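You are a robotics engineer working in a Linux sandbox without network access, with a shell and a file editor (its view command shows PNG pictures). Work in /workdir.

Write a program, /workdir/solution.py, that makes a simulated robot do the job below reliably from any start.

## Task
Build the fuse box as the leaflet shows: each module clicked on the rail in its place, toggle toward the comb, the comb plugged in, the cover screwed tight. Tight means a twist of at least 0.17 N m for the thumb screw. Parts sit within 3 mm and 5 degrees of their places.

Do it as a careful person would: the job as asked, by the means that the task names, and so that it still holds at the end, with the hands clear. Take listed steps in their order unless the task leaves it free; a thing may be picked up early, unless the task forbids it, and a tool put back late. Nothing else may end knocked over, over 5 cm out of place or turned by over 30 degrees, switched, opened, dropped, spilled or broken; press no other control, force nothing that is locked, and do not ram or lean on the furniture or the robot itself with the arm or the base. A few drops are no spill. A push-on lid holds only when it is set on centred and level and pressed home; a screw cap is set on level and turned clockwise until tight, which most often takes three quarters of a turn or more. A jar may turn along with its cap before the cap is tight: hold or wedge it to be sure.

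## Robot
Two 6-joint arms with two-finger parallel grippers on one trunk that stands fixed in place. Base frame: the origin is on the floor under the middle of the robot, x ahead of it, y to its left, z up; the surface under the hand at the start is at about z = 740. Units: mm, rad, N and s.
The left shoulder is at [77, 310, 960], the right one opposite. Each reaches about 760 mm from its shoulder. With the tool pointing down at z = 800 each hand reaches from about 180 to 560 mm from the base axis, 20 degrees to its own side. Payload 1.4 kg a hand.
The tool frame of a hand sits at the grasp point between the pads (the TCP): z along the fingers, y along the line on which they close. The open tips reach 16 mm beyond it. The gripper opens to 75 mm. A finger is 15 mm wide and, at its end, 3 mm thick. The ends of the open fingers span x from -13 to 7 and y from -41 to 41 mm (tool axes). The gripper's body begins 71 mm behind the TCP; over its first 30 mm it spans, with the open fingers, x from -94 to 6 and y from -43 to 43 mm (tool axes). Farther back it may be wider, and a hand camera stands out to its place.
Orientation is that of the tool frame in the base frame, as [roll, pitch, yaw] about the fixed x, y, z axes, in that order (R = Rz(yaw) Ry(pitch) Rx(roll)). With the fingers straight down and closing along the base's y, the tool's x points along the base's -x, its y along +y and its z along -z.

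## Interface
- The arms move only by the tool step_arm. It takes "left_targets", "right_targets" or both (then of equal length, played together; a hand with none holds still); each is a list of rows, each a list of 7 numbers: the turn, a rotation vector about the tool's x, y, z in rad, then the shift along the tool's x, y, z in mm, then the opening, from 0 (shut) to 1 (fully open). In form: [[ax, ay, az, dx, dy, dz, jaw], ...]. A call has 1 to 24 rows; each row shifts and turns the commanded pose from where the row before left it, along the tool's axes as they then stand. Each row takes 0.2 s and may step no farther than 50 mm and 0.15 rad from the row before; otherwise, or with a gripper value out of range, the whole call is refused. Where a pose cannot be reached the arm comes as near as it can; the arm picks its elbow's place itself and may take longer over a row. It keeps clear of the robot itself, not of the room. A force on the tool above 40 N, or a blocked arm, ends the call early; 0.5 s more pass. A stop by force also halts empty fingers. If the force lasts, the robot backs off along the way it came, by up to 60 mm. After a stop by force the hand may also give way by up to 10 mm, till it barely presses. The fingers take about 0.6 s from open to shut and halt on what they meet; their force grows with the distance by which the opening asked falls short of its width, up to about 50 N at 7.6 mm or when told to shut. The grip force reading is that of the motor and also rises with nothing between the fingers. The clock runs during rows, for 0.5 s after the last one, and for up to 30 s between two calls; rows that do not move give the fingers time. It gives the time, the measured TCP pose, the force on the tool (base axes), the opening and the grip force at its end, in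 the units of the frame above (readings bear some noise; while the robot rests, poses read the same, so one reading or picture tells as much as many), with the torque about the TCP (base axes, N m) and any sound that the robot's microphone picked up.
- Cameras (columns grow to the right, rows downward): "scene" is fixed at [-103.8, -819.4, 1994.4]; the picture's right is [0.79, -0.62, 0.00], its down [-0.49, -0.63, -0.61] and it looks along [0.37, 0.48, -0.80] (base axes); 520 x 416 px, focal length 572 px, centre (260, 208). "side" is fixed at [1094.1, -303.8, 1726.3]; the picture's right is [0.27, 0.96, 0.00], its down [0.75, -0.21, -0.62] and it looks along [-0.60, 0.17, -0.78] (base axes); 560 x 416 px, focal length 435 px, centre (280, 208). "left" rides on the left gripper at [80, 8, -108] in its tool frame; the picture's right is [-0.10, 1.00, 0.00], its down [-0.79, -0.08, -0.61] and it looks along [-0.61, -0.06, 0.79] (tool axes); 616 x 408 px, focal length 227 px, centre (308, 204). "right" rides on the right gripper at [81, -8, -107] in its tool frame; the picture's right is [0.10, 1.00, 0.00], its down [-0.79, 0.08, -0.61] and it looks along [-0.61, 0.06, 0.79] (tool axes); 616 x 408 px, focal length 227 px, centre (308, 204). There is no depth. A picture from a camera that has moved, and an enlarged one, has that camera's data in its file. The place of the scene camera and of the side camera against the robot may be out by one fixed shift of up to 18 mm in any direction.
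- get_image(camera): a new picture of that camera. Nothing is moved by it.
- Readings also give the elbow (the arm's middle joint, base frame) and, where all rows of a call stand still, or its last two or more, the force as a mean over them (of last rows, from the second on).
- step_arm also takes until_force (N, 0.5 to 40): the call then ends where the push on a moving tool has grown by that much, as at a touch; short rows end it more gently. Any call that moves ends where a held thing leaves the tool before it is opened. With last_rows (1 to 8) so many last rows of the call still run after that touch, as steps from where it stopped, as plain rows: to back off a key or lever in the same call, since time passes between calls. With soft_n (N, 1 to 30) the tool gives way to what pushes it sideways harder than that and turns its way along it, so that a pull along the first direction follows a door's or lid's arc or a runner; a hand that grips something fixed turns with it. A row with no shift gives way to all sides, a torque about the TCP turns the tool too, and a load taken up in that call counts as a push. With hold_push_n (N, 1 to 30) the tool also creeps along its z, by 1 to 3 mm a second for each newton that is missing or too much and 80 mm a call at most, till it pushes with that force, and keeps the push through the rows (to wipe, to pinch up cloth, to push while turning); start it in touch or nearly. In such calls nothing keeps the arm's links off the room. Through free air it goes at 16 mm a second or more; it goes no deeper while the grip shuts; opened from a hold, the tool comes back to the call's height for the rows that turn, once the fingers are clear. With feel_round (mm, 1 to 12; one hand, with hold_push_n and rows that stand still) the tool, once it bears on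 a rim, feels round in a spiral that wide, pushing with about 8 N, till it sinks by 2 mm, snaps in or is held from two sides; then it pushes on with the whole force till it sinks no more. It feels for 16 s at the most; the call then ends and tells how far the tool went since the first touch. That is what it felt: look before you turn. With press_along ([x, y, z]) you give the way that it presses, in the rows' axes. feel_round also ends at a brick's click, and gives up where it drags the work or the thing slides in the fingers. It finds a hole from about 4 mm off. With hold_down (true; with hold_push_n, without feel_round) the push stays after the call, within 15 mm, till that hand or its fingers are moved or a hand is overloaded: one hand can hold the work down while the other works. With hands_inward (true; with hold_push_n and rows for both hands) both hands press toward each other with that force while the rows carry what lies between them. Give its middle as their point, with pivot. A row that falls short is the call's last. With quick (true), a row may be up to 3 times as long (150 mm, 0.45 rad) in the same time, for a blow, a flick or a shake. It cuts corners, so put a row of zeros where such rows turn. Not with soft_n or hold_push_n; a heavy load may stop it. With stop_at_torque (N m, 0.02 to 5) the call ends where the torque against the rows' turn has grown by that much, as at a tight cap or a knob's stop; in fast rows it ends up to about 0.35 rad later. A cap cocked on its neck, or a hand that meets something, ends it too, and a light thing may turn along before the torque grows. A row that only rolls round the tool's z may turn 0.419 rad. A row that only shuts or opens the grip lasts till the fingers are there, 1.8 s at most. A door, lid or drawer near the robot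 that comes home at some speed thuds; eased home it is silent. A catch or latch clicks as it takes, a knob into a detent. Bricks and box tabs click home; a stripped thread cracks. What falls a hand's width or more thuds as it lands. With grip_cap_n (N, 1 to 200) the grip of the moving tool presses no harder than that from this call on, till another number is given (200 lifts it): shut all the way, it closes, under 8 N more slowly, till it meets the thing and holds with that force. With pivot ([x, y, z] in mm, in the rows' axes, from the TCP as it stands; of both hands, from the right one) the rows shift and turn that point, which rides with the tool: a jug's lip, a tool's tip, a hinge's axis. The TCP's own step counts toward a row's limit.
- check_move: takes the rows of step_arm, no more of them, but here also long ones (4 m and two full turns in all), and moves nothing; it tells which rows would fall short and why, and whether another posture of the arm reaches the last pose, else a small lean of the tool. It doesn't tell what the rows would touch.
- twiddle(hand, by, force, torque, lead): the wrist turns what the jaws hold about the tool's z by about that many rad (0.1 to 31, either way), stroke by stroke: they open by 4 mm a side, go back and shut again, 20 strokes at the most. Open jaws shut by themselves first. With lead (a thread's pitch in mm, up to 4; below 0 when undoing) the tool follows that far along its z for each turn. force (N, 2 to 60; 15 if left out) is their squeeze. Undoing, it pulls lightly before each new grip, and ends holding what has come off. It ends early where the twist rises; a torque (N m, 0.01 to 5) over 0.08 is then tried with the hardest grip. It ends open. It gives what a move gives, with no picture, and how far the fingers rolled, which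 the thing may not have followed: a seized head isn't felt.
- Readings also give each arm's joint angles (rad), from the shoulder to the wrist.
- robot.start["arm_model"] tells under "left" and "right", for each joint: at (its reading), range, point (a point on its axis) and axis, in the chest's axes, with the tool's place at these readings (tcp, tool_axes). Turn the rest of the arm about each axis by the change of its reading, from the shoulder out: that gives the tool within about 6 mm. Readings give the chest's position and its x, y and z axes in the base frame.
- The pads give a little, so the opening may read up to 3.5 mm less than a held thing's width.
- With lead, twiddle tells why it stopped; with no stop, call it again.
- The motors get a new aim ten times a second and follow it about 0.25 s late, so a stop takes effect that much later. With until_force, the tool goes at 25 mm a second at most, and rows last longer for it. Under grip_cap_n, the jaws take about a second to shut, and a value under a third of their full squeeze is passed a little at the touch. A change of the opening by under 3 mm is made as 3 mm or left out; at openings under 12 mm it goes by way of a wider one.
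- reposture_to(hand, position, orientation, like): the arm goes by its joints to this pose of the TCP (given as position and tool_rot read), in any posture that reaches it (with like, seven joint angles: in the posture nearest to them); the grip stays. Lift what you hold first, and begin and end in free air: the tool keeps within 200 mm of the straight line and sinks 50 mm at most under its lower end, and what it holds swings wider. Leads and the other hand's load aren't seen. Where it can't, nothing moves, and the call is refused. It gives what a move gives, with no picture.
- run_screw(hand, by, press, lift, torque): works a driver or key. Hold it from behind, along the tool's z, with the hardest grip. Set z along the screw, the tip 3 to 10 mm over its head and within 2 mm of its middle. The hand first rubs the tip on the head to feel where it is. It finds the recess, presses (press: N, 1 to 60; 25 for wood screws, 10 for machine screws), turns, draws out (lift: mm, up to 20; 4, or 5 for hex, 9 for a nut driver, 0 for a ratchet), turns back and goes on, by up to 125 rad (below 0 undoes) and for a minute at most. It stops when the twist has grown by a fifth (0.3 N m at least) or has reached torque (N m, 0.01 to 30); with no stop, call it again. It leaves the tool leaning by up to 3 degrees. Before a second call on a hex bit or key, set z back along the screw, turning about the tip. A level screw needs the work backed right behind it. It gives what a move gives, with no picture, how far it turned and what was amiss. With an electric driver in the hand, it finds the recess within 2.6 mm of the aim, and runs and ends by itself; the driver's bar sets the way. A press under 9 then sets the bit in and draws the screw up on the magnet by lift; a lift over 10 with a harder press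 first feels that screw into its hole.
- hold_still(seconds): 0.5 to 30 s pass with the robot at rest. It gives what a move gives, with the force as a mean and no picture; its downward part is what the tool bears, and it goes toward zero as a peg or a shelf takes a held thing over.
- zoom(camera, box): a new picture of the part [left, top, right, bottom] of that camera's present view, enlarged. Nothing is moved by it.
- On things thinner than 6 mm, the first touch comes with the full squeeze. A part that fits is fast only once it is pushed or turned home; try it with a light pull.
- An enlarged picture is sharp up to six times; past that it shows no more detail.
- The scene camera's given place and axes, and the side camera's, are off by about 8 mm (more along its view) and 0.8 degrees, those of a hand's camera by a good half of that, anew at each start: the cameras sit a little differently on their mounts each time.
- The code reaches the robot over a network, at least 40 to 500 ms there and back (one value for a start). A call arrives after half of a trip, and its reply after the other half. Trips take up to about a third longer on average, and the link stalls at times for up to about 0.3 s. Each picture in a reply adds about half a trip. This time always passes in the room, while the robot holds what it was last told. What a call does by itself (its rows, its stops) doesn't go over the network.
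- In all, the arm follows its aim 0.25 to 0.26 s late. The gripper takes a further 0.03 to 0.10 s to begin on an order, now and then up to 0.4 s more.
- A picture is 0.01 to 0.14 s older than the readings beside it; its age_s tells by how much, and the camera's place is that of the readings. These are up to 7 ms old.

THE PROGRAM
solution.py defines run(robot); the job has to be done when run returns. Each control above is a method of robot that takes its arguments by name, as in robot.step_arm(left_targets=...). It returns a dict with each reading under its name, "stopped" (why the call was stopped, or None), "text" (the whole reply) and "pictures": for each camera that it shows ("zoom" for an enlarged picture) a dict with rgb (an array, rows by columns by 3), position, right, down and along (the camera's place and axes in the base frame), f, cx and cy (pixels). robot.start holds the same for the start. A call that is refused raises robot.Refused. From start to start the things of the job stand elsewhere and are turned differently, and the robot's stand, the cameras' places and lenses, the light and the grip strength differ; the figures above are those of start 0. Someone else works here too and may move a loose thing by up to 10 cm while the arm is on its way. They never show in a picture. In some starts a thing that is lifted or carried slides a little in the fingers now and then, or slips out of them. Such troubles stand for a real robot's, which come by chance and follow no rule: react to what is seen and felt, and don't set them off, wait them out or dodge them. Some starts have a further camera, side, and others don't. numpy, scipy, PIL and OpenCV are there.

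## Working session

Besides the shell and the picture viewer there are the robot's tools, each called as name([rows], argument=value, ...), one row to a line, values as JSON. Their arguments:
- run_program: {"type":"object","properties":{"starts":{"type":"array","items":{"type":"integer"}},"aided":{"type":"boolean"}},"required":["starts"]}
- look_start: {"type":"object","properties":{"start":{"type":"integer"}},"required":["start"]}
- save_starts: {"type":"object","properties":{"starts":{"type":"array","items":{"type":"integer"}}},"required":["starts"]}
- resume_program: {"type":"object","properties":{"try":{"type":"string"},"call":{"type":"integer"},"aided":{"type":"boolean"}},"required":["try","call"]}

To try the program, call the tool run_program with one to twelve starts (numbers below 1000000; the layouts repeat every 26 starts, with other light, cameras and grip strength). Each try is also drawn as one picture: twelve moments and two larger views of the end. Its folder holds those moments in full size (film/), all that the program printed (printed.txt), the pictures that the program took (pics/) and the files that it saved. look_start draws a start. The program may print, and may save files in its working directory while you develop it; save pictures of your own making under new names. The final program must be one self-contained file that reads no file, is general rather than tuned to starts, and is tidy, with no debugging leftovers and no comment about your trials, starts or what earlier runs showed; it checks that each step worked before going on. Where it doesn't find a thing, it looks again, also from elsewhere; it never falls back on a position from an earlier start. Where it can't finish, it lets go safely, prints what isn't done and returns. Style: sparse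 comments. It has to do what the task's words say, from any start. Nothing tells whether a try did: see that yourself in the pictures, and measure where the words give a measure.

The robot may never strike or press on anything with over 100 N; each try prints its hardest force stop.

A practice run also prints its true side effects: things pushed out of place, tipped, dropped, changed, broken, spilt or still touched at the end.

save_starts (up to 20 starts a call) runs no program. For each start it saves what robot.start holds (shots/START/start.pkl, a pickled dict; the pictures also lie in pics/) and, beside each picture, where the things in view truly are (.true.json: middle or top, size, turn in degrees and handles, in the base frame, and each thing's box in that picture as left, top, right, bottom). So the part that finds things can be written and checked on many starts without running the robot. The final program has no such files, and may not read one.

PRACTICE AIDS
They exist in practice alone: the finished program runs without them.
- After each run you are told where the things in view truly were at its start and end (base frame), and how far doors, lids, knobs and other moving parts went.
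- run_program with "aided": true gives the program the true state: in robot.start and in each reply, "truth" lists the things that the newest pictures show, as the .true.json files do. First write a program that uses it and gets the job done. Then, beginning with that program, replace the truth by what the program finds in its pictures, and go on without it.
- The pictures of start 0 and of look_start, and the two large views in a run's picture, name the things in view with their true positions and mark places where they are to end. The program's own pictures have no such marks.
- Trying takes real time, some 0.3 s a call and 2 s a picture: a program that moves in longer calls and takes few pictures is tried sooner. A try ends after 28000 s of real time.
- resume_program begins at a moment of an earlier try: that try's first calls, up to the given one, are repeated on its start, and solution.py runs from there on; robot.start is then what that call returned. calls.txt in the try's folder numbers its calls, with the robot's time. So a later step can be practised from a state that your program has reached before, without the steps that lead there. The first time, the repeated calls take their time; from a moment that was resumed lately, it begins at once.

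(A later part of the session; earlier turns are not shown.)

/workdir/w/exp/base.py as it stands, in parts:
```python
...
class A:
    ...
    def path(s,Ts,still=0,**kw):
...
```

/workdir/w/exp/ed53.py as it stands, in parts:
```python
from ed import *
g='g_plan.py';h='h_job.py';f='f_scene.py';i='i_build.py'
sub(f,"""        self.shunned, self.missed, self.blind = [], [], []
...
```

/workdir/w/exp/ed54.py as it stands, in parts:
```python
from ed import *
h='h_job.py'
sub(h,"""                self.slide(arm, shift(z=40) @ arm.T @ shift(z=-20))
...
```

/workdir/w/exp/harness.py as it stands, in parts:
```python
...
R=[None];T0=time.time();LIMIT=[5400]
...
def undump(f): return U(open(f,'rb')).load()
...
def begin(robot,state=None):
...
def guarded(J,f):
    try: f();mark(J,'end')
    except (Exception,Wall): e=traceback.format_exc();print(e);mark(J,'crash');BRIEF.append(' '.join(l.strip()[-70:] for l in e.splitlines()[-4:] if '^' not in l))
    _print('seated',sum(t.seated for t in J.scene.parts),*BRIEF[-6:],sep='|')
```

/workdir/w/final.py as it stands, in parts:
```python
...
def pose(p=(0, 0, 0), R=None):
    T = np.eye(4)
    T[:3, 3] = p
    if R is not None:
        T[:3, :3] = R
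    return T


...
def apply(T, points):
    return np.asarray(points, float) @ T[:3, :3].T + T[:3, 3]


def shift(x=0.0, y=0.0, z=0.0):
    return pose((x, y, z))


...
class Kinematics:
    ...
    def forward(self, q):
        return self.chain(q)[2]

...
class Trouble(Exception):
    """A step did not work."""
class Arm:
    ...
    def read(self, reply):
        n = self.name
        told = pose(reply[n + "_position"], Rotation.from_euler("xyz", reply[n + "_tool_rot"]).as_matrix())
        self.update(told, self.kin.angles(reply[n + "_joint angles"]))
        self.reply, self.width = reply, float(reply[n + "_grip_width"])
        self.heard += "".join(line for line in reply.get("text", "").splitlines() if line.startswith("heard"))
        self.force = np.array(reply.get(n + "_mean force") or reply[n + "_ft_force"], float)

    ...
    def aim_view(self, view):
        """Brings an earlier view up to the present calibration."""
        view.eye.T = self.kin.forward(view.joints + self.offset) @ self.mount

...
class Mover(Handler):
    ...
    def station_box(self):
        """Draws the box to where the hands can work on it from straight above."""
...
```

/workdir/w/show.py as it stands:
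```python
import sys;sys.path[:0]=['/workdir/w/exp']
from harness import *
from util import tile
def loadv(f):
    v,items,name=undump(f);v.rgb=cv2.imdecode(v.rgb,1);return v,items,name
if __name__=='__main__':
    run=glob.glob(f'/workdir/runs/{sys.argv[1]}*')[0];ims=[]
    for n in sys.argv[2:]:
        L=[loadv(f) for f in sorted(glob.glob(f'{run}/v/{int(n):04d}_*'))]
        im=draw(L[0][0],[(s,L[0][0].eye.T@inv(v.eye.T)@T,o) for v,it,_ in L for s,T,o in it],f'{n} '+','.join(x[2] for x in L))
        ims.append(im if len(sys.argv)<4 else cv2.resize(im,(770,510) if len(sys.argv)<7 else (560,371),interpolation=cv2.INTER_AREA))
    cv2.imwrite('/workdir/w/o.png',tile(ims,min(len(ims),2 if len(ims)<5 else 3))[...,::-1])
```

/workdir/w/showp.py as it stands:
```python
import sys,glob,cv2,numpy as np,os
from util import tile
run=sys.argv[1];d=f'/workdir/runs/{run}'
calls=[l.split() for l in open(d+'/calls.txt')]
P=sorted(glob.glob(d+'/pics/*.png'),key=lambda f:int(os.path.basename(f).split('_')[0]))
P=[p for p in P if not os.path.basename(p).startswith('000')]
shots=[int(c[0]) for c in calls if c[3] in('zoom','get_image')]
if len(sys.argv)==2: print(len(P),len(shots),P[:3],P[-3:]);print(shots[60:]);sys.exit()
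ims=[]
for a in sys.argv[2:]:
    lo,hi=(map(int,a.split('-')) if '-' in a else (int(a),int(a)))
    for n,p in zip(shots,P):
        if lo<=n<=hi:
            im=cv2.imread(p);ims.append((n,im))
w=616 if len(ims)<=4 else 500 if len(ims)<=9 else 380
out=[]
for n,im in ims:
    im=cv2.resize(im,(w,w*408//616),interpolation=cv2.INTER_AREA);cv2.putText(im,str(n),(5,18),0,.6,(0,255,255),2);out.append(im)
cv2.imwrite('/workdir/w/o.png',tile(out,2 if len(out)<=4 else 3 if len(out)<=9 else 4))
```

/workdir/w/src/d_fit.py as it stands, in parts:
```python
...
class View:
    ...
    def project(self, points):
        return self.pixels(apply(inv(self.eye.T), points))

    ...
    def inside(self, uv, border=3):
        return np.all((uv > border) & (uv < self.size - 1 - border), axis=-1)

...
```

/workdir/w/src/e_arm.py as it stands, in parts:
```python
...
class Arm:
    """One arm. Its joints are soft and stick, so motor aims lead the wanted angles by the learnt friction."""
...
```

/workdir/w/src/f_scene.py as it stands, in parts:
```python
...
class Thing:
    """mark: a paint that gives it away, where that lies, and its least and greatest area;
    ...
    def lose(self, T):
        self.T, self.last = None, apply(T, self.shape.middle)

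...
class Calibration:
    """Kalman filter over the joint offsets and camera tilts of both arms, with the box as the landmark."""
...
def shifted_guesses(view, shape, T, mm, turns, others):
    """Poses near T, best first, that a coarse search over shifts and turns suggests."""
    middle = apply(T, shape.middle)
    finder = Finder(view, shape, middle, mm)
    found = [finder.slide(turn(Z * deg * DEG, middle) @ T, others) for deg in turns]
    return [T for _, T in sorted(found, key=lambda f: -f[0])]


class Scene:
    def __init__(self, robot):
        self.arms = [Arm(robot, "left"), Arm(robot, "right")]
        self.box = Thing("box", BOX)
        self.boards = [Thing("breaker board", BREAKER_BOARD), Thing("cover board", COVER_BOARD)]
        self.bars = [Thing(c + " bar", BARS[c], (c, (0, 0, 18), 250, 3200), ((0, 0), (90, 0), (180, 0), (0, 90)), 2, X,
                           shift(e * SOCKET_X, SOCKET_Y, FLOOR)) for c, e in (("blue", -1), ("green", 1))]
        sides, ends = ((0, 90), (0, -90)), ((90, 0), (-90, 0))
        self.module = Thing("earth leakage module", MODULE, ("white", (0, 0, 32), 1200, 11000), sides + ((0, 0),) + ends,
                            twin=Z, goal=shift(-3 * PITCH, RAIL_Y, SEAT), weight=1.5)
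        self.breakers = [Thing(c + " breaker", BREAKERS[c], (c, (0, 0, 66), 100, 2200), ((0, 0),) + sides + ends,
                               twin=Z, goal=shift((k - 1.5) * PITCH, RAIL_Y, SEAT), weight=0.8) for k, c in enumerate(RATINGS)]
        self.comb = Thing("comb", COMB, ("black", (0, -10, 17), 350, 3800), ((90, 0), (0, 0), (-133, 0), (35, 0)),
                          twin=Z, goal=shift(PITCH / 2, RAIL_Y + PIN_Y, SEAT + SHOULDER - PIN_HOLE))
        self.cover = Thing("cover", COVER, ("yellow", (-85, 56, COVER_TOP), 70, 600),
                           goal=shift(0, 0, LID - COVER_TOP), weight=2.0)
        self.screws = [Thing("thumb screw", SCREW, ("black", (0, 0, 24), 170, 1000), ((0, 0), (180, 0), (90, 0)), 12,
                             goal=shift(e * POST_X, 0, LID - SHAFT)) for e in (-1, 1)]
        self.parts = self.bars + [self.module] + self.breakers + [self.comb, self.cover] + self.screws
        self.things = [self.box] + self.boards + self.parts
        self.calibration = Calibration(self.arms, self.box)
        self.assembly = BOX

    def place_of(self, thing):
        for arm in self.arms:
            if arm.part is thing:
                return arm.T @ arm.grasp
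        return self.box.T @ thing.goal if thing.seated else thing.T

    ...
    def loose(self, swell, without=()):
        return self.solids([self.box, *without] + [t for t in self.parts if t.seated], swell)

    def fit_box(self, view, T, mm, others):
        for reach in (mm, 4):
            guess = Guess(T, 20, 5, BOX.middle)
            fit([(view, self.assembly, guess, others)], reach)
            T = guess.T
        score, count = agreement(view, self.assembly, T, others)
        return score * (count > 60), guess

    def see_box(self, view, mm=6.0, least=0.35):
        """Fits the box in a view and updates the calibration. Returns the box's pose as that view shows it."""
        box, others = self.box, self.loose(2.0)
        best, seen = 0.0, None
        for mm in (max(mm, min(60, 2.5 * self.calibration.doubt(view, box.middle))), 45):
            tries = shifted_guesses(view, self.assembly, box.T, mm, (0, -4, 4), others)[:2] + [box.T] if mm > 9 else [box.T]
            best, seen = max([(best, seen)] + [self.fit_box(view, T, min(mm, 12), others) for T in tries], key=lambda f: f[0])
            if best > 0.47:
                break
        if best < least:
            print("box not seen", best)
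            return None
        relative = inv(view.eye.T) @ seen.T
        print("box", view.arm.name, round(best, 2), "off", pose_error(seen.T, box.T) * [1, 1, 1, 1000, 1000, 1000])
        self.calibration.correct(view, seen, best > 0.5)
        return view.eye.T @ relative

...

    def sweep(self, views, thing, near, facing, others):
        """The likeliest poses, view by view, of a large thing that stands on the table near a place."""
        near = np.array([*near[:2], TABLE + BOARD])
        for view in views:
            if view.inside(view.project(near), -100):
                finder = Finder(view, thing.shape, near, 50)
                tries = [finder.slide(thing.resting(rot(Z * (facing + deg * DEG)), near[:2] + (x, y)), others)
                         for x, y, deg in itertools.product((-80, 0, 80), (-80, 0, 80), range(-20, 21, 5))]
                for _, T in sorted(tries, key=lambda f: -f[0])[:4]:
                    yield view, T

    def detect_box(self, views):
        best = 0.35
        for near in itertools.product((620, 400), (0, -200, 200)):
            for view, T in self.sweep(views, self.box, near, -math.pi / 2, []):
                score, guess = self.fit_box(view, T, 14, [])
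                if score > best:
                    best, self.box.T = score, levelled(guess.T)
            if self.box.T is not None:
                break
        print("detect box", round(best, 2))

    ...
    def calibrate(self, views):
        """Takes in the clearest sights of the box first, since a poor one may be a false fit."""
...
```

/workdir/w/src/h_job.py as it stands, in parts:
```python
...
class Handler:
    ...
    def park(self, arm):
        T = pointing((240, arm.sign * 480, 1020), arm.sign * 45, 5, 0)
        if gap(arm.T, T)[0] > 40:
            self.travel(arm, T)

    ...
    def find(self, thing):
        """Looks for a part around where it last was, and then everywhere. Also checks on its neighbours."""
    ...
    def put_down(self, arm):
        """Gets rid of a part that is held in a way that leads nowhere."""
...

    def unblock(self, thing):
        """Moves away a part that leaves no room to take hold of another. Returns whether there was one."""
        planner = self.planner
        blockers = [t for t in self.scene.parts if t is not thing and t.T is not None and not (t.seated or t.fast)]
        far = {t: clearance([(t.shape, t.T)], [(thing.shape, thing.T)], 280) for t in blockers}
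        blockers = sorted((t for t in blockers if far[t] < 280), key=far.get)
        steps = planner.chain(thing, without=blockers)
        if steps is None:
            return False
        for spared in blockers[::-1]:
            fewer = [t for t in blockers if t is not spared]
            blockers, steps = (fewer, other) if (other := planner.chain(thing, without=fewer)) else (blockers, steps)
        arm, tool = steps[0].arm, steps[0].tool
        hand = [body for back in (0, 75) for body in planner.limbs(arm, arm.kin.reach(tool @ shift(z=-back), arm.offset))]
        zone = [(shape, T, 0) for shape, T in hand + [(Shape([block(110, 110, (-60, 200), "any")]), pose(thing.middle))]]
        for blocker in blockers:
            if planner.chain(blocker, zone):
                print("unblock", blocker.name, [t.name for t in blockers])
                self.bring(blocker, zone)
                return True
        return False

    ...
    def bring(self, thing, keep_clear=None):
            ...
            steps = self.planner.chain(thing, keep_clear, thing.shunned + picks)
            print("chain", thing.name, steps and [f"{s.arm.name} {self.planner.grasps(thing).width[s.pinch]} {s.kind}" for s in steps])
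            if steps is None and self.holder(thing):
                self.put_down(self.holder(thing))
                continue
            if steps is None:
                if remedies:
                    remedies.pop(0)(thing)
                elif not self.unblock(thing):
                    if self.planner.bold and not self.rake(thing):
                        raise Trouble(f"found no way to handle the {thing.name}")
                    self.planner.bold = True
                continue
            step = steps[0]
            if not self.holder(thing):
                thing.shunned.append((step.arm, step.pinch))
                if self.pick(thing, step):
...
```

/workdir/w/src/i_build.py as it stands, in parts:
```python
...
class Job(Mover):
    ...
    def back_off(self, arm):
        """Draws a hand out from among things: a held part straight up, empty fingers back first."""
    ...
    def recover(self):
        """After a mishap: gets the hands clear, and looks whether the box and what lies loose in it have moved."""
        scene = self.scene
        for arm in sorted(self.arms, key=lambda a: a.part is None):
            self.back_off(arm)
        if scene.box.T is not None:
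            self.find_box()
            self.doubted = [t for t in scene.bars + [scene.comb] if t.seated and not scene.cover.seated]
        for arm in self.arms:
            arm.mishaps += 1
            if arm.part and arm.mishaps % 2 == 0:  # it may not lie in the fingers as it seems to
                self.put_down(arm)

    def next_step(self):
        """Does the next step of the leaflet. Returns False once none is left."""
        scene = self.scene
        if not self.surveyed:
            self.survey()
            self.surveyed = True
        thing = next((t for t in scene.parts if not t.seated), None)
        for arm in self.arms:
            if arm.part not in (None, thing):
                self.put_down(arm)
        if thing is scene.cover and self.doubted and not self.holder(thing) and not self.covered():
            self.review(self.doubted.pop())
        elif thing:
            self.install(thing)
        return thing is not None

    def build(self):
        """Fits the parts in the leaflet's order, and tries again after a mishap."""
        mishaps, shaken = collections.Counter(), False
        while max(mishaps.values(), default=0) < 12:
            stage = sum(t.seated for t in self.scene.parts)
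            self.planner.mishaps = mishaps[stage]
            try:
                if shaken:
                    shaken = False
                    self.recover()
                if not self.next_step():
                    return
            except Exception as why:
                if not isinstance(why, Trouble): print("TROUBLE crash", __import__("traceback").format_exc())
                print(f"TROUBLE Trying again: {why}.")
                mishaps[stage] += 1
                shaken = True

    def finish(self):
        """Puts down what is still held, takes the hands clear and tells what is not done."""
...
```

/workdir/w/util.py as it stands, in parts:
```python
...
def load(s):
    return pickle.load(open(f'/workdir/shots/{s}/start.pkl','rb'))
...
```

```bash
cd /workdir/w; cp -r src src_bak11; python3 - <<'E'
f='/workdir/w/src/f_scene.py'
s=open(f).read()
a='''        box, others = self.box, self.loose(2.0)
        best, seen = 0.0, None
        for mm in (max(mm, min(60, 2.5 * self.calibration.doubt(view, box.middle))), 45):
            tries = shifted_guesses(view, self.assembly, box.T, mm, (0, -4, 4), others)[:2] + [box.T] if mm > 9 else [box.T]
            best, seen = max([(best, seen)] + [self.fit_box(view, T, min(mm, 12), others) for T in tries], key=lambda f: f[0])
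            if best > 0.47:
                break
'''
b='''        box, others = self.box, self.loose(2.0)
        best, seen, doubt = 0.0, None, self.calibration.doubt(view, box.middle)
        searches = [(max(mm, min(60, 2.5 * doubt)), 0), (45, 0)]
        if doubt > 8:  # an arm that is not yet calibrated may also be mistaken about its height
            searches += [(60, z) for z in (18, -18, 36, -36, 54, -54)]
        for mm, z in searches:
            near = shift(z=z) @ box.T
            tries = shifted_guesses(view, self.assembly, near, mm, (0, -4, 4), others)[:2] + [near] if mm > 9 else [near]
            score, guess = max((self.fit_box(view, T, min(mm, 12), others) for T in tries), key=lambda f: f[0])
            if score > max(best, 0.47 if z else 0):
                best, seen = score, guess
            if best > 0.47:
                break
'''
assert a in s
open(f,'w').write(s.replace(a,b))
E
cat > exp/wide2.py <<'E'
import sys;sys.path[:0]=['/workdir/w/exp','/workdir/w']
from harness import *
from show import loadv
class F: start=pickle.load(open('/workdir/shots/0/start.pkl','rb'))
S=Job(F).scene
class C:
    def doubt(s,*a): return 30
    def correct(s,v,seen,clear): s.seen=seen
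S.calibration=C()
import builtins;builtins.snap=lambda *a:None
for run in sys.argv[1:]:
    for f in sorted(glob.glob(f'/workdir/runs/{run}/v/00[0-8]*_box.pkl')):
        v,items,name=loadv(f);T=items[0][1]
        if not v.inside(v.project(apply(T,BOX.middle)),-50): continue
        v.arm=S.arms[0];S.box.T=T;t=time.time();print(f[14:],end=' ');S.see_box(v,15,.47)
E
python3 exp/wide2.py 055_start82 047_start30 043_start8 043_start20
```

```text
055_start82/v/0019_box.pkl box left 0.52 off [ 16.6 -27.8  45.2 -67.2 -65.1 -14.2]
055_start82/v/0026_box.pkl box left 0.55 off [ 27.6 -17.1  48.9 -31.  -86.3 -21.9]
055_start82/v/0041_box.pkl box left 0.56 off [-18.2  28.3  35.    7.4 -16.    5. ]
055_start82/v/0049_box.pkl box left 0.52 off [-0.5 -0.2  0.4 -0.4  0.6 -0.1]
055_start82/v/0056_box.pkl box left 0.54 off [ 0.  0. -0. -0.  0. -0.]
055_start82/v/0071_box.pkl box left 0.53 off [ 0.  -0.  -0.  -0.2 -0.  -0.1]
055_start82/v/0073_box.pkl box left 0.55 off [-0.  -0.   0.  -0.3  0.4 -0.2]
055_start82/v/0075_box.pkl box left 0.53 off [-0.  -0.   0.  -0.1  0.  -0.1]
055_start82/v/0077_box.pkl box left 0.55 off [-0. -0.  0.  0.  0.  0.]
055_start82/v/0082_box.pkl box left 0.53 off [  7.7 -26.9  30.3 -79.4 -60.9 -28.2]
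055_start82/v/0084_box.pkl box left 0.54 off [ 14.  -37.4  38.2 -79.1 -60.8 -28. ]
055_start82/v/0086_box.pkl box left 0.55 off [ 10.8 -25.   31.7 -73.  -71.1 -32.9]
047_start30/v/0018_box.pkl box left 0.57 off [ 15.8 -28.1  44.8 -67.5 -64.5 -16.3]
047_start30/v/0025_box.pkl box left 0.61 off [-12.8   3.9  12.8 -25.7  35.7 -23.9]
047_start30/v/0040_box.pkl box left 0.57 off [-0.   0.   0.   0.1  0.   0. ]
047_start30/v/0048_box.pkl box left 0.54 off [ 0.  -0.   0.  -0.  -0.1 -0.2]
047_start30/v/0055_box.pkl box left 0.59 off [-0.  -0.   0.  -0.1  0.  -0.2]
047_start30/v/0070_box.pkl box left 0.61 off [-0.  -0.   0.  -0.1  0.1 -0.1]
047_start30/v/0072_box.pkl box left 0.61 off [ 0.   0.  -0.  -0.1 -0.  -0.1]
047_start30/v/0074_box.pkl box left 0.63 off [-0.  -0.   0.   0.1  0.   0. ]
047_start30/v/0076_box.pkl box left 0.62 off [ 0.   0.  -0.  -0.5 -0.2 -0. ]
047_start30/v/0081_box.pkl box left 0.59 off [  9.1 -27.5  30.1 -75.9 -68.6 -28.8]
047_start30/v/0083_box.pkl box left 0.48 off [ 15.1 -39.8  35.1 -70.9 -65.  -21.6]
047_start30/v/0085_box.pkl box left 0.63 off [ 10.6 -24.4  31.5 -73.2 -70.6 -33.2]
043_start8/v/0018_box.pkl box left 0.55 off [ 0.1 -0.  -0.1 -0.5  0.  -0.2]
043_start8/v/0025_box.pkl box not seen 0.22152911014392565
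043_start8/v/0040_box.pkl box left 0.56 off [-0.3  0.3  0.5 -0.5  1.4 -0.7]
043_start8/v/0048_box.pkl box left 0.62 off [-0.1 -0.1  0.1 -0.1  0.3  0.1]
043_start8/v/0055_box.pkl box left 0.62 off [ 0.   0.  -0.   0.2  0.   0.1]
043_start8/v/0070_box.pkl box left 0.62 off [ 0.   0.  -0.   0.1 -0.1 -0. ]
043_start8/v/0072_box.pkl box left 0.59 off [-0.   0.   0.   0.7  0.2  0.5]
043_start8/v/0074_box.pkl box left 0.61 off [-0.  -0.   0.   0.1  0.1  0. ]
043_start8/v/0076_box.pkl box left 0.61 off [-0.   0.   0.  -0.1  0.   0.1]
043_start8/v/0081_box.pkl box left 0.57 off [ -8.9   9.7  16.6  -8.5 146.2  -2.7]
043_start8/v/0083_box.pkl box left 0.6 off [ 0.  -0.  -0.  -0.1  0.  -0. ]
043_start8/v/0085_box.pkl box left 0.61 off [-0.  -0.  -0.  -0.1  0.1 -0.1]
043_start20/v/0019_box.pkl box left 0.51 off [-0.   0.   0.   0.4  0.1  0.4]
043_start20/v/0026_box.pkl box left 0.52 off [ 0.1 -0.1 -0.2 -0.6 -0.2 -0.1]
043_start20/v/0041_box.pkl box not seen 0.4204613251382363
043_start20/v/0049_box.pkl box left 0.54 off [-0.2 -0.1  0.1 -0.1  0.4 -0.2]
043_start20/v/0056_box.pkl box left 0.55 off [-0.1 -0.   0.1  0.3  0.4 -0.1]
043_start20/v/0071_box.pkl box left 0.58 off [ 0. -0.  0. -0. -0. -0.]
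043_start20/v/0073_box.pkl box left 0.48 off [ 0.   0.  -0.   0.2 -0.2  0. ]
043_start20/v/0075_box.pkl box left 0.56 off [ 0.   0.  -0.  -0.1 -0.  -0. ]
043_start20/v/0077_box.pkl box left 0.55 off [ 0.  -0.  -0.  -0.2 -0.  -0. ]
043_start20/v/0082_box.pkl box not seen 0.44346123133681087
043_start20/v/0084_box.pkl box not seen 0.45541782394393915
043_start20/v/0086_box.pkl box left 0.47 off [-0.  -0.  -0.  -0.3  0.  -0.2]
```

```bash
cd /workdir/w; cat > exp/stress.py <<'E'
import sys;sys.path[:0]=['/workdir/w/exp','/workdir/w']
from harness import *
from show import loadv
import builtins;builtins.snap=lambda *a:None
quiet=[]
deg=float(sys.argv[1]);rng=np.random.default_rng(int(sys.argv[2]))
for run in sys.argv[3:]:
    st=sorted(glob.glob(f'/workdir/runs/{run}/state*.pkl'),key=lambda f:int(f.split('state')[-1][:-4]))[0]
    J,n=undump(st);S=J.scene;B=S.box.T.copy()
    views=[]
    for f in sorted(glob.glob(f'/workdir/runs/{run}/v/00[0-8]*_box.pkl')):
        v,items,name=loadv(f)
        v.arm=min(S.arms,key=lambda a:gap(a.kin.forward(v.joints+a.offset)@a.mount,v.eye.T)[0]);v.arm.aim_view(v);v.ref=v.eye.T.copy();views.append(v)
    close,scans=views[-6:],views[:-6]
    for a in S.arms:
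        d=rng.normal(size=6)*Calibration.SPREAD[:6]
        v=[v for v in views if v.arm is a][0]
        d*=deg*DEG/gap(a.kin.forward(v.joints+a.offset+d),a.kin.forward(v.joints+a.offset))[1]
        a.offset=a.offset+d
    for t in S.things: t.T=None
    S.calibration=Calibration(S.arms,S.box)
    for v in views: v.arm.aim_view(v)
    e0=[max(gap(v.eye.T,v.ref)[0] for v in views if v.arm is a) for a in S.arms]
    out=io.StringIO();t=time.time()
    with contextlib.redirect_stdout(out):
        S.detect_box(scans)
        B0=S.box.T
        if B0 is not None: S.calibrate(close+scans)
    L=out.getvalue().splitlines()
    if B0 is None: print(run,'NOT FOUND',L,round(time.time()-t));continue
    err=[max(np.linalg.norm(apply(S.box.T@inv(B)@v.ref@inv(v.eye.T),apply(S.box.T,BOX.middle))-apply(S.box.T,BOX.middle)) for v in views if v.arm is a) for a in S.arms]
    print(run,L[0],'first off',round(gap(B0,B)[0]),'cam mm',np.round(e0),'left',sum('box left' in l for l in L),'right',sum('box right' in l for l in L),'surprises',sum('surprise' in l for l in L),'err',np.round(err),'box',round(gap(S.box.T,B)[0]),'BAD' if max(err)>12 else '',round(time.time()-t),flush=True)
E
R=$(cd ../runs; ls -d 053_start*); (python3 exp/stress.py 6 1 $R > /tmp/a.txt 2>&1 &  python3 exp/stress.py 8 2 $R > /tmp/b.txt 2>&1; wait); cat /tmp/a.txt; echo; cat /tmp/b.txt
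```

```text
053_start41 detect box 0.44 first off 40 cam mm [48. 28.] left 5 right 6 surprises 0 err [1. 0.] box 2  15
053_start64 detect box 0.63 first off 31 cam mm [36. 17.] left 6 right 6 surprises 0 err [1. 1.] box 2  10
053_start68 detect box 0.61 first off 95 cam mm [38. 44.] left 6 right 6 surprises 0 err [1. 1.] box 1  12
053_start69 detect box 0.46 first off 88 cam mm [40. 44.] left 6 right 6 surprises 0 err [0. 0.] box 1  16
053_start70 detect box 0.67 first off 45 cam mm [82. 37.] left 6 right 6 surprises 0 err [1. 1.] box 1  13
053_start71 detect box 0.63 first off 58 cam mm [20. 28.] left 6 right 6 surprises 0 err [0. 2.] box 3  8
053_start72 detect box 0.6 first off 46 cam mm [20. 17.] left 6 right 6 surprises 0 err [1. 0.] box 1  9
053_start73 detect box 0.66 first off 69 cam mm [30. 21.] left 6 right 6 surprises 0 err [1. 0.] box 1  9
053_start74 detect box 0.6 first off 37 cam mm [35. 25.] left 6 right 6 surprises 0 err [1. 0.] box 1  9
053_start75 detect box 0.66 first off 37 cam mm [23. 26.] left 6 right 6 surprises 0 err [0. 1.] box 1  9
053_start76 detect box 0.67 first off 92 cam mm [46. 48.] left 6 right 6 surprises 0 err [1. 1.] box 2  10
053_start77 detect box 0.64 first off 48 cam mm [ 22. 298.] left 6 right 0 surprises 0 err [  2. 298.] box 8 BAD 31

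053_start41 detect box 0.49 first off 51 cam mm [24. 61.] left 5 right 6 surprises 0 err [1. 0.] box 3  12
053_start64 detect box 0.63 first off 99 cam mm [41. 64.] left 6 right 6 surprises 0 err [1. 2.] box 1  11
053_start68 detect box 0.62 first off 92 cam mm [48. 29.] left 6 right 6 surprises 0 err [1. 0.] box 1  12
053_start69 detect box 0.63 first off 40 cam mm [31. 76.] left 6 right 6 surprises 0 err [1. 0.] box 1  10
053_start70 detect box 0.66 first off 54 cam mm [175.  37.] left 5 right 6 surprises 1 err [1. 0.] box 1  20
053_start71 detect box 0.61 first off 3 cam mm [41. 65.] left 6 right 6 surprises 0 err [0. 1.] box 0  11
053_start72 detect box 0.59 first off 83 cam mm [35. 41.] left 6 right 6 surprises 0 err [1. 0.] box 0  13
053_start73 detect box 0.66 first off 11 cam mm [36. 34.] left 6 right 6 surprises 0 err [1. 1.] box 0  10
053_start74 detect box 0.6 first off 68 cam mm [31. 25.] left 6 right 6 surprises 0 err [0. 1.] box 1  10
053_start75 detect box 0.67 first off 108 cam mm [47. 56.] left 6 right 6 surprises 0 err [1. 2.] box 3  11
053_start76 detect box 0.67 first off 52 cam mm [19. 37.] left 6 right 6 surprises 0 err [1. 0.] box 2  11
053_start77 detect box 0.64 first off 85 cam mm [42. 59.] left 6 right 6 surprises 0 err [0. 1.] box 2  16
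```

```bash
cd /workdir/w; R=$(cd ../runs; ls -d 053_start* 047_start3[1-7] 052_start* 2>/dev/null| while read d; do [ -f $d/log.txt ] && [ -f $d/v/0018_box.pkl -o -f $d/v/0019_box.pkl ] && echo $d; done); echo $R; (timeout 560 python3 exp/stress.py 6 3 $R > /tmp/a.txt 2>&1 &  timeout 560 python3 exp/stress.py 7 4 $R > /tmp/b.txt 2>&1; wait); cat /tmp/a.txt /tmp/b.txt | awk '{ if ($4<0.5 || /BAD|NOT|Error/) print }'; cat /tmp/a.txt /tmp/b.txt | wc -l
```

```text
047_start31 047_start32 047_start33 047_start34 047_start35 047_start36 047_start37 052_start41 052_start56 052_start58 052_start59 052_start60 052_start61 052_start62 052_start63 052_start64 052_start65 052_start66 052_start67 053_start41 053_start64 053_start68 053_start69 053_start70 053_start71 053_start72 053_start73 053_start74 053_start75 053_start77
052_start41 detect box 0.48 first off 28 cam mm [28. 17.] left 5 right 6 surprises 0 err [1. 0.] box 3  12
052_start67 detect box 0.4 first off 40 cam mm [ 20. 115.] left 5 right 6 surprises 1 err [1. 1.] box 3  11
053_start73 detect box 0.61 first off 58 cam mm [205.  15.] left 1 right 6 surprises 1 err [207.   1.] box 4 BAD 27
047_start34 detect box 0.38 first off 64 cam mm [32. 32.] left 6 right 6 surprises 0 err [0. 1.] box 2  10
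60
```

```bash
cd /workdir/w; python3 - <<'E'
calls=[l.split() for l in open('../runs/054_start82/calls.txt')]
out=[];prev=None
for i,c in enumerate(calls):
    if c[3] in('zoom','get_image') and calls[i-1][3] not in('zoom',) and calls[min(i+1,len(calls)-1)][3]!='zoom' and 230<float(c[1])<1700: out.append(f'{c[0]}@{float(c[1]):.0f}')
print(*out)
E
ls ../runs/054_start82/film
```

```text
297@379 299@381 326@452 328@454 347@482 404@557 565@805 593@887 678@1033 680@1036 690@1051 694@1064 703@1076 707@1086 870@1339
00_0s.png
01_73s.png
02_172s.png
03_410s.png
04_703s.png
05_1241s.png
06_1565s.png
07_2142s.png
08_2635s.png
09_3603s.png
10_4205s.png
11_4860s.png
```

```bash
cd /workdir/w; python3 showp.py 054_start82 297 299 326 328 347 404 565 593 678 680 690 694 703 707 870
```

```text
(no output)
```

View /workdir/w/o.png

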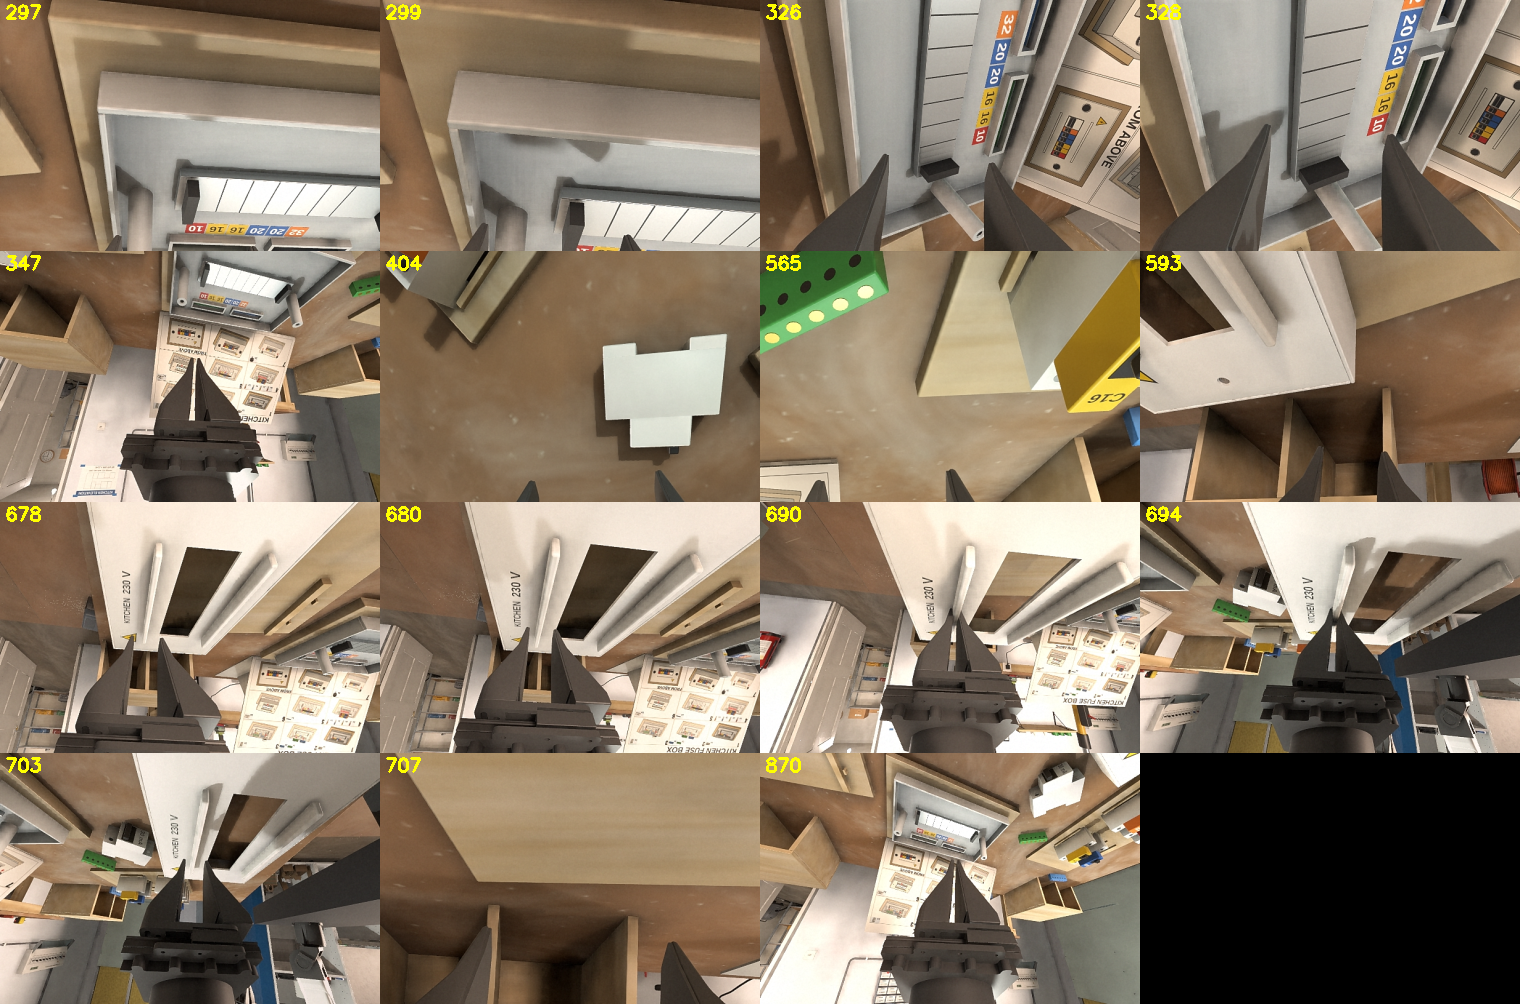

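```bash
cd /workdir/w; sed -n 195,300p src/e_arm.py; grep -n "def obstacles" -A28 src/g_plan.py; grep -n "keep_clear" src/g_plan.py
```

```text
        return self.kin.forward(self.kin.reach(T, self.offset, point))

    def settle(self, goal, across=0.7, height=1.2, deg=0.8, point=(0, 0, 0), tries=5):
        """Trims the pose until a point on the tool is within the tolerances."""
        weights, point = 1 / np.array([across, across, height] + [deg * DEG] * 3), np.array(point, float)
        goal = self.nearest(goal, point)
        for _ in range(tries):
            if np.abs(pose_error(goal @ shift(*point), self.T @ shift(*point)) * weights).max() < 1:
                return True
            if gap(goal, self.T)[0] > 16 or not self.trim(goal, weights, point):
                break
        return False

    def arc(self, mm):
        """The motion that raises the tool by the shoulder alone."""
        points, axes, _ = self.kin.chain(self.q)
        return turn(axes[1] * mm / self.kin.jacobian(self.q)[2, 1], points[1])

    def dip(self, mm):
        """Lowers the tool on that arc, which the friction of the other joints cannot spoil."""
        step = -mm / self.kin.jacobian(self.q)[2, 1] * np.eye(6)[1]
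        return self.send([self.aim_for(self.q + share * step, np.sign(step)) for share in (0, 0.5, 1)], still=1)

    def line(self, goal, mm=25.0, start=None):
        start = self.T if start is None else start
        far, angle = gap(start, goal)
        n = max(1, math.ceil(max(far / mm, angle / (mm * 0.004))))
        return [self.kin.reach(blend(start, goal, k / n), self.offset) for k in range(1, n + 1)]

    def slide(self, goal, mm=25.0, **options):
        return self.follow(self.line(goal, mm), **options)

    def push(self, force, base):
        """Leans on something with a force (base axes), on top of the given motor aims."""
        return self.send([base + self.strain(self.q, force)], still=2)

    def relax(self):
        self.send([self.aim_for(self.q, np.zeros(6))], still=1)

    def grip(self, width, **options):
        self.jaw = width
        return self.send([self.aim], **options)

    def find_mount(self):
        """Finds where the camera sits from the outline of the fingers at two openings."""
        mount = self.mount
        hand, shots = Guess(np.eye(4), 5, 0.45, mount[:3, 3]), []
        for width in (75, 25):
            self.grip(width)
            view = View(self.picture(np.array([1, 1, 2, 2]) / 3 * np.tile(self.frame, 2)), Guess(mount))
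            shots.append((view, fingers(self.width), hand, [(PALM, shift(3, 0, 16), 0)]))
        fit(shots, 14)
        fit(shots, 3)
        self.mount = inv(hand.T) @ mount
95:    def obstacles(self, arm, without=(), alone=False):
96-        other = self.arms[arm is self.arms[0]]
97-        fixed = self.scene.solids([*without, arm.part]) + [(BACKDROP, np.eye(4))]
98-        return fixed if alone else fixed + self.limbs(other, other.q) + [(fingers(other.width), other.T)]
99-
100-    @staticmethod
101-    def above(bodies):
102-        return min(apply(T, shape.corners)[:, 2].min() for shape, T in bodies) - TABLE
103-
104-    def fits(self, arm, T, width, obstacles, wider=16, own=None, tight=1.2):
105-        """The cost of the tightness of a grasp, on its way in and with the fingers open or shut."""
106-        least, jaw = 6.0, self.opening(T, width, wider, own)
107-        spare, tight = (2.5, tight - 0.9) if self.bold else (5, tight)
108-        for back in (0, 18, self.BACK) if jaw else ():
109-            limbs = self.limbs(arm, arm.kin.reach(T @ shift(z=-back), arm.offset))
110-            tips = [(fingers(jaw if back else width, jaw), limbs[0][1])]
111-            least = min(least, clearance(limbs, obstacles, 12) - spare, clearance(tips, obstacles, 6))
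112-            if least < tight:
113-                break
114-        return 0.5 * (6 - least) if jaw and least >= tight else np.inf
115-
116-    def opening(self, T, width, wider=16, own=None):
117-        """How far the fingers open to pass over a part, or None if they cannot."""
118-        for jaw in np.minimum(75, width + (min(wider, 10) if self.bold else wider) + np.array([0, 8, 18])):
119-            if own is None or all(clearance([(fingers(jaw), T @ shift(z=-d))], [own], 3) > min(2, (75 - width) / 3) for d in (0, 10)):
120-                return float(jaw)
121-        return None
122-
123-    def strain(self, arm, tools, level=None, lax=0.0):
132:    def crowd(self, thing, keep_clear):
134:        return self.scene.solids([thing] + self.scene.boards * (thing is self.scene.cover)) + list(keep_clear or ())
136:    def sites(self, thing, keep_clear=None):
138:        shape, others, sites = thing.shape, self.crowd(thing, keep_clear), []
170:    def stands(self, thing, keep_clear):
172:        scene, shape, others, out = self.scene, thing.shape, self.crowd(thing, keep_clear), []
174:        for p, R, deg in itertools.product(self.sites(thing, keep_clear), rests, range(0, 360, 20)):
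220:    def chain(self, thing, keep_clear=None, shunned=(), without=()):
221:        """The cheapest series of Steps that takes a part to its place in the box, or with keep_clear
223:        table, anywhere = self.grasps(thing), keep_clear is not None
232:        stands = self.stands(thing, keep_clear)
```

```bash
cd /workdir/w; grep -n "def grasps" -A6 src/g_plan.py; grep -n "class Planner" -A14 src/g_plan.py; python3 - <<'E'
import sys
def sub(f,a,b):
    f='/workdir/w/src/'+f;s=open(f).read();assert s.count(a)==1,(f,a,s.count(a));open(f,'w').write(s.replace(a,b))
sub('f_scene.py','''        self.arms = [Arm(robot, "left"), Arm(robot, "right")]
        self.box = Thing("box", BOX)
''','''        self.arms = [Arm(robot, "left"), Arm(robot, "right")]
        self.forget()

    def forget(self):
        """Begins with nothing known but what there is to find."""
        for arm in self.arms:
            arm.offset, arm.mount = np.zeros(6), arm.told_mount
        self.box = Thing("box", BOX)
''')
sub('f_scene.py','def sweep(self, views, thing, near, facing, others):','def sweep(self, views, thing, near, facing, others, level=TABLE):')
sub('f_scene.py','near = np.array([*near[:2], TABLE + BOARD])','near = np.array([*near[:2], level + BOARD])')
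sub('f_scene.py','near[:2] + (x, y)), others)','near[:2] + (x, y), level), others)')
sub('f_scene.py','''        for near in itertools.product((620, 400), (0, -200, 200)):
            for view, T in self.sweep(views, self.box, near, -math.pi / 2, []):
''','''        for x, y, z in itertools.product((620, 400), (0, -200, 200), (0, 30, -30)):
            for view, T in self.sweep(views, self.box, (x, y), -math.pi / 2, [], TABLE + z):
''')
sub('f_scene.py','''            if self.box.T is not None:
                break
        print("detect box"''','''            if best > (0.35 if z < 0 else 0.5):
                break
        print("detect box"''')
sub('h_job.py','def unblock(self, thing):','def unblock(self, thing, keep_clear):')
sub('h_job.py','''pose(thing.middle))]]
''','''pose(thing.middle))]]
        zone += keep_clear or []
''')
sub('h_job.py','self.unblock(thing):','self.unblock(thing, keep_clear):')
sub('i_build.py','''    def next_step(self):''','''    def start_over(self):
        """Surveys anew, since a false sighting may be what keeps the first step from working."""
        for arm in self.arms:
            if arm.part:
                self.put_down(arm)
        for arm in self.arms:
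            self.park(arm)
        self.scene.forget()
        self.surveyed, self.station = False, None

    def next_step(self):''')
sub('i_build.py','''                    self.recover()
                if not''','''                    self.recover()
                if stage == 0 and mishaps[0] > patience:
                    patience = mishaps[0] + 3
                    self.start_over()
                if not''')
sub('i_build.py','mishaps, shaken = collections.Counter(), False','mishaps, shaken, patience = collections.Counter(), False, 3')
E
sed -n '/def build/,/def finish/p' src/i_build.py
```

```text
83:    def grasps(self, thing):
84-        shape = BREAKERS["red"] if thing in self.scene.breakers else BARS["blue"] if thing in self.scene.bars else thing.shape
85-        if shape not in self.tables:
86-            self.tables[shape] = Grasps(shape, PINCHES[shape], 0 if shape is SCREW else 1.5)
87-        return self.tables[shape]
88-
89-    @staticmethod
71:class Planner:
72-    """Plans the arms' ways, and the chain of grasps that takes a part to its place."""
73-
74-    REGRASP, HANDOVER, DROP, BACK = 8.0, 14.0, 90.0, 45.0
75-    SITES = list(itertools.product(range(270, 560, 30), range(-480, 481, 30)))
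76-    AIR = [tool_pose((350, 0, 990), d, rot(unit(d) * deg * DEG) @ unit(np.cross(d, (0.3, 0.5, 0.8))))
77-           for d in np.array(list(itertools.product((-1, 0, 1), repeat=3)), float) if d.any() for deg in range(0, 360, 30)]
78-
79-    def __init__(self, scene):
80-        self.scene, self.arms, self.tables = scene, scene.arms, {}
81-        self.random, self.mishaps, self.bold = np.random.default_rng(1), 0, False
82-
83-    def grasps(self, thing):
84-        shape = BREAKERS["red"] if thing in self.scene.breakers else BARS["blue"] if thing in self.scene.bars else thing.shape
85-        if shape not in self.tables:
    def build(self):
        """Fits the parts in the leaflet's order, and tries again after a mishap."""
        mishaps, shaken, patience = collections.Counter(), False, 3
        while max(mishaps.values(), default=0) < 12:
            stage = sum(t.seated for t in self.scene.parts)
            self.planner.mishaps = mishaps[stage]
            try:
                if shaken:
                    shaken = False
                    self.recover()
                if stage == 0 and mishaps[0] > patience:
                    patience = mishaps[0] + 3
                    self.start_over()
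                if not self.next_step():
                    return
            except Exception as why:
                if not isinstance(why, Trouble): print("TROUBLE crash", __import__("traceback").format_exc())
                print(f"TROUBLE Trying again: {why}.")
                mishaps[stage] += 1
                shaken = True

    def finish(self):
```

```bash
cd /workdir/w; python3 - <<'E'
import sys
def sub(f,a,b):
    f='/workdir/w/src/'+f;s=open(f).read();assert s.count(a)==1,(f,a,s.count(a));open(f,'w').write(s.replace(a,b))
sub('f_scene.py','''        self.forget()

    def forget(self):
        """Begins with nothing known but what there is to find."""
        for arm in self.arms:
            arm.offset, arm.mount = np.zeros(6), arm.told_mount
''','')
sub('f_scene.py','''    def place_of(self, thing):''','''    def forget(self):
        """Drops the calibration and all poses."""
        self.calibration = Calibration(self.arms, self.box)
        for arm in self.arms:
            arm.offset, arm.mount = np.zeros(6), arm.told_mount
        for thing in self.things:
            thing.shunned, thing.missed, thing.blind = [], [], []
            if thing.T is not None:
                thing.lose(thing.T)

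    def place_of(self, thing):''')
sub('i_build.py','''        for arm in self.arms:
            if arm.part:
                self.put_down(arm)
        for arm in self.arms:
            self.park(arm)
        self.scene.forget()
''','''        for arm in sorted(self.arms, key=lambda a: a.part is None):
            self.back_off(arm)
            if arm.part:
                self.put_down(arm)
        for arm in self.arms:
            self.park(arm)
        self.scene.forget()
''')
sub('i_build.py','''                if shaken:
                    shaken = False
                    self.recover()
                if stage == 0 and mishaps[0] > patience:
                    patience = mishaps[0] + 3
                    self.start_over()
''','''                if stage == 0 and mishaps[0] > patience:
                    patience = mishaps[0] + 3
                    self.start_over()
                elif shaken:
                    self.recover()
                shaken = False
''')
E
diff -r src_bak11 src -x __pycache__; cat > ../solution.py <<'E'
import sys;sys.path[:0]=['/workdir/w/exp']
from harness import *
def run(robot):
    begin(robot);J=Job(R[0])
    inst=Job.install;count=[0]
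    def install(s,t):
        if count[0]<4:
            if count[0]==0 and int(robot.start['left_position'][0])%2==0 or count[0]==3: s.station_box()
            count[0]+=1;raise Trouble('made up')
        return inst(s,t)
    Job.install=install
    guarded(J,lambda:(J.build(),J.finish()))
E
python3 build.py; R=$(cd ../runs; ls -d 053_start4* 053_start6*); python3 exp/stress.py 7 5 $R
```

```text
diff -r -x __pycache__ src_bak11/f_scene.py src/f_scene.py
196a197,206
>     def forget(self):
>         """Drops the calibration and all poses."""
>         self.calibration = Calibration(self.arms, self.box)
>         for arm in self.arms:
>             arm.offset, arm.mount = np.zeros(6), arm.told_mount
>         for thing in self.things:
>             thing.shunned, thing.missed, thing.blind = [], [], []
>             if thing.T is not None:
>                 thing.lose(thing.T)
> 
229,232c239,248
<         best, seen = 0.0, None
<         for mm in (max(mm, min(60, 2.5 * self.calibration.doubt(view, box.middle))), 45):
<             tries = shifted_guesses(view, self.assembly, box.T, mm, (0, -4, 4), others)[:2] + [box.T] if mm > 9 else [box.T]
<             best, seen = max([(best, seen)] + [self.fit_box(view, T, min(mm, 12), others) for T in tries], key=lambda f: f[0])
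---
>         best, seen, doubt = 0.0, None, self.calibration.doubt(view, box.middle)
>         searches = [(max(mm, min(60, 2.5 * doubt)), 0), (45, 0)]
>         if doubt > 8:  # an arm that is not yet calibrated may also be mistaken about its height
>             searches += [(60, z) for z in (18, -18, 36, -36, 54, -54)]
>         for mm, z in searches:
>             near = shift(z=z) @ box.T
>             tries = shifted_guesses(view, self.assembly, near, mm, (0, -4, 4), others)[:2] + [near] if mm > 9 else [near]
>             score, guess = max((self.fit_box(view, T, min(mm, 12), others) for T in tries), key=lambda f: f[0])
>             if score > max(best, 0.47 if z else 0):
>                 best, seen = score, guess
522c538
<     def sweep(self, views, thing, near, facing, others):
---
>     def sweep(self, views, thing, near, facing, others, level=TABLE):
524c540
<         near = np.array([*near[:2], TABLE + BOARD])
---
>         near = np.array([*near[:2], level + BOARD])
528c544
<                 tries = [finder.slide(thing.resting(rot(Z * (facing + deg * DEG)), near[:2] + (x, y)), others)
---
>                 tries = [finder.slide(thing.resting(rot(Z * (facing + deg * DEG)), near[:2] + (x, y), level), others)
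535,536c551,552
<         for near in itertools.product((620, 400), (0, -200, 200)):
<             for view, T in self.sweep(views, self.box, near, -math.pi / 2, []):
---
>         for x, y, z in itertools.product((620, 400), (0, -200, 200), (0, 30, -30)):
>             for view, T in self.sweep(views, self.box, (x, y), -math.pi / 2, [], TABLE + z):
540c556
<             if self.box.T is not None:
---
>             if best > (0.35 if z < 0 else 0.5):
diff -r -x __pycache__ src_bak11/h_job.py src/h_job.py
315c315
<     def unblock(self, thing):
---
>     def unblock(self, thing, keep_clear):
329a330
>         zone += keep_clear or []
388c389
<                 elif not self.unblock(thing):
---
>                 elif not self.unblock(thing, keep_clear):
diff -r -x __pycache__ src_bak11/i_build.py src/i_build.py
422a423,433
>     def start_over(self):
>         """Surveys anew, since a false sighting may be what keeps the first step from working."""
>         for arm in sorted(self.arms, key=lambda a: a.part is None):
>             self.back_off(arm)
>             if arm.part:
>                 self.put_down(arm)
>         for arm in self.arms:
>             self.park(arm)
>         self.scene.forget()
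>         self.surveyed, self.station = False, None
> 
441c452
<         mishaps, shaken = collections.Counter(), False
---
>         mishaps, shaken, patience = collections.Counter(), False, 3
446,447c457,460
<                 if shaken:
<                     shaken = False
---
>                 if stage == 0 and mishaps[0] > patience:
>                     patience = mishaps[0] + 3
>                     self.start_over()
>                 elif shaken:
448a462
>                 shaken = False
3029 lines; longest 150
053_start41 detect box 0.5 first off 51 cam mm [65. 29.] left 5 right 6 surprises 0 err [1. 1.] box 3  11
053_start64 detect box 0.63 first off 38 cam mm [56. 43.] left 6 right 6 surprises 0 err [1. 0.] box 2  10
053_start68 detect box 0.6 first off 95 cam mm [30. 30.] left 6 right 6 surprises 0 err [2. 1.] box 3  8
053_start69 detect box 0.62 first off 41 cam mm [32. 20.] left 5 right 6 surprises 0 err [4. 1.] box 1  10
```

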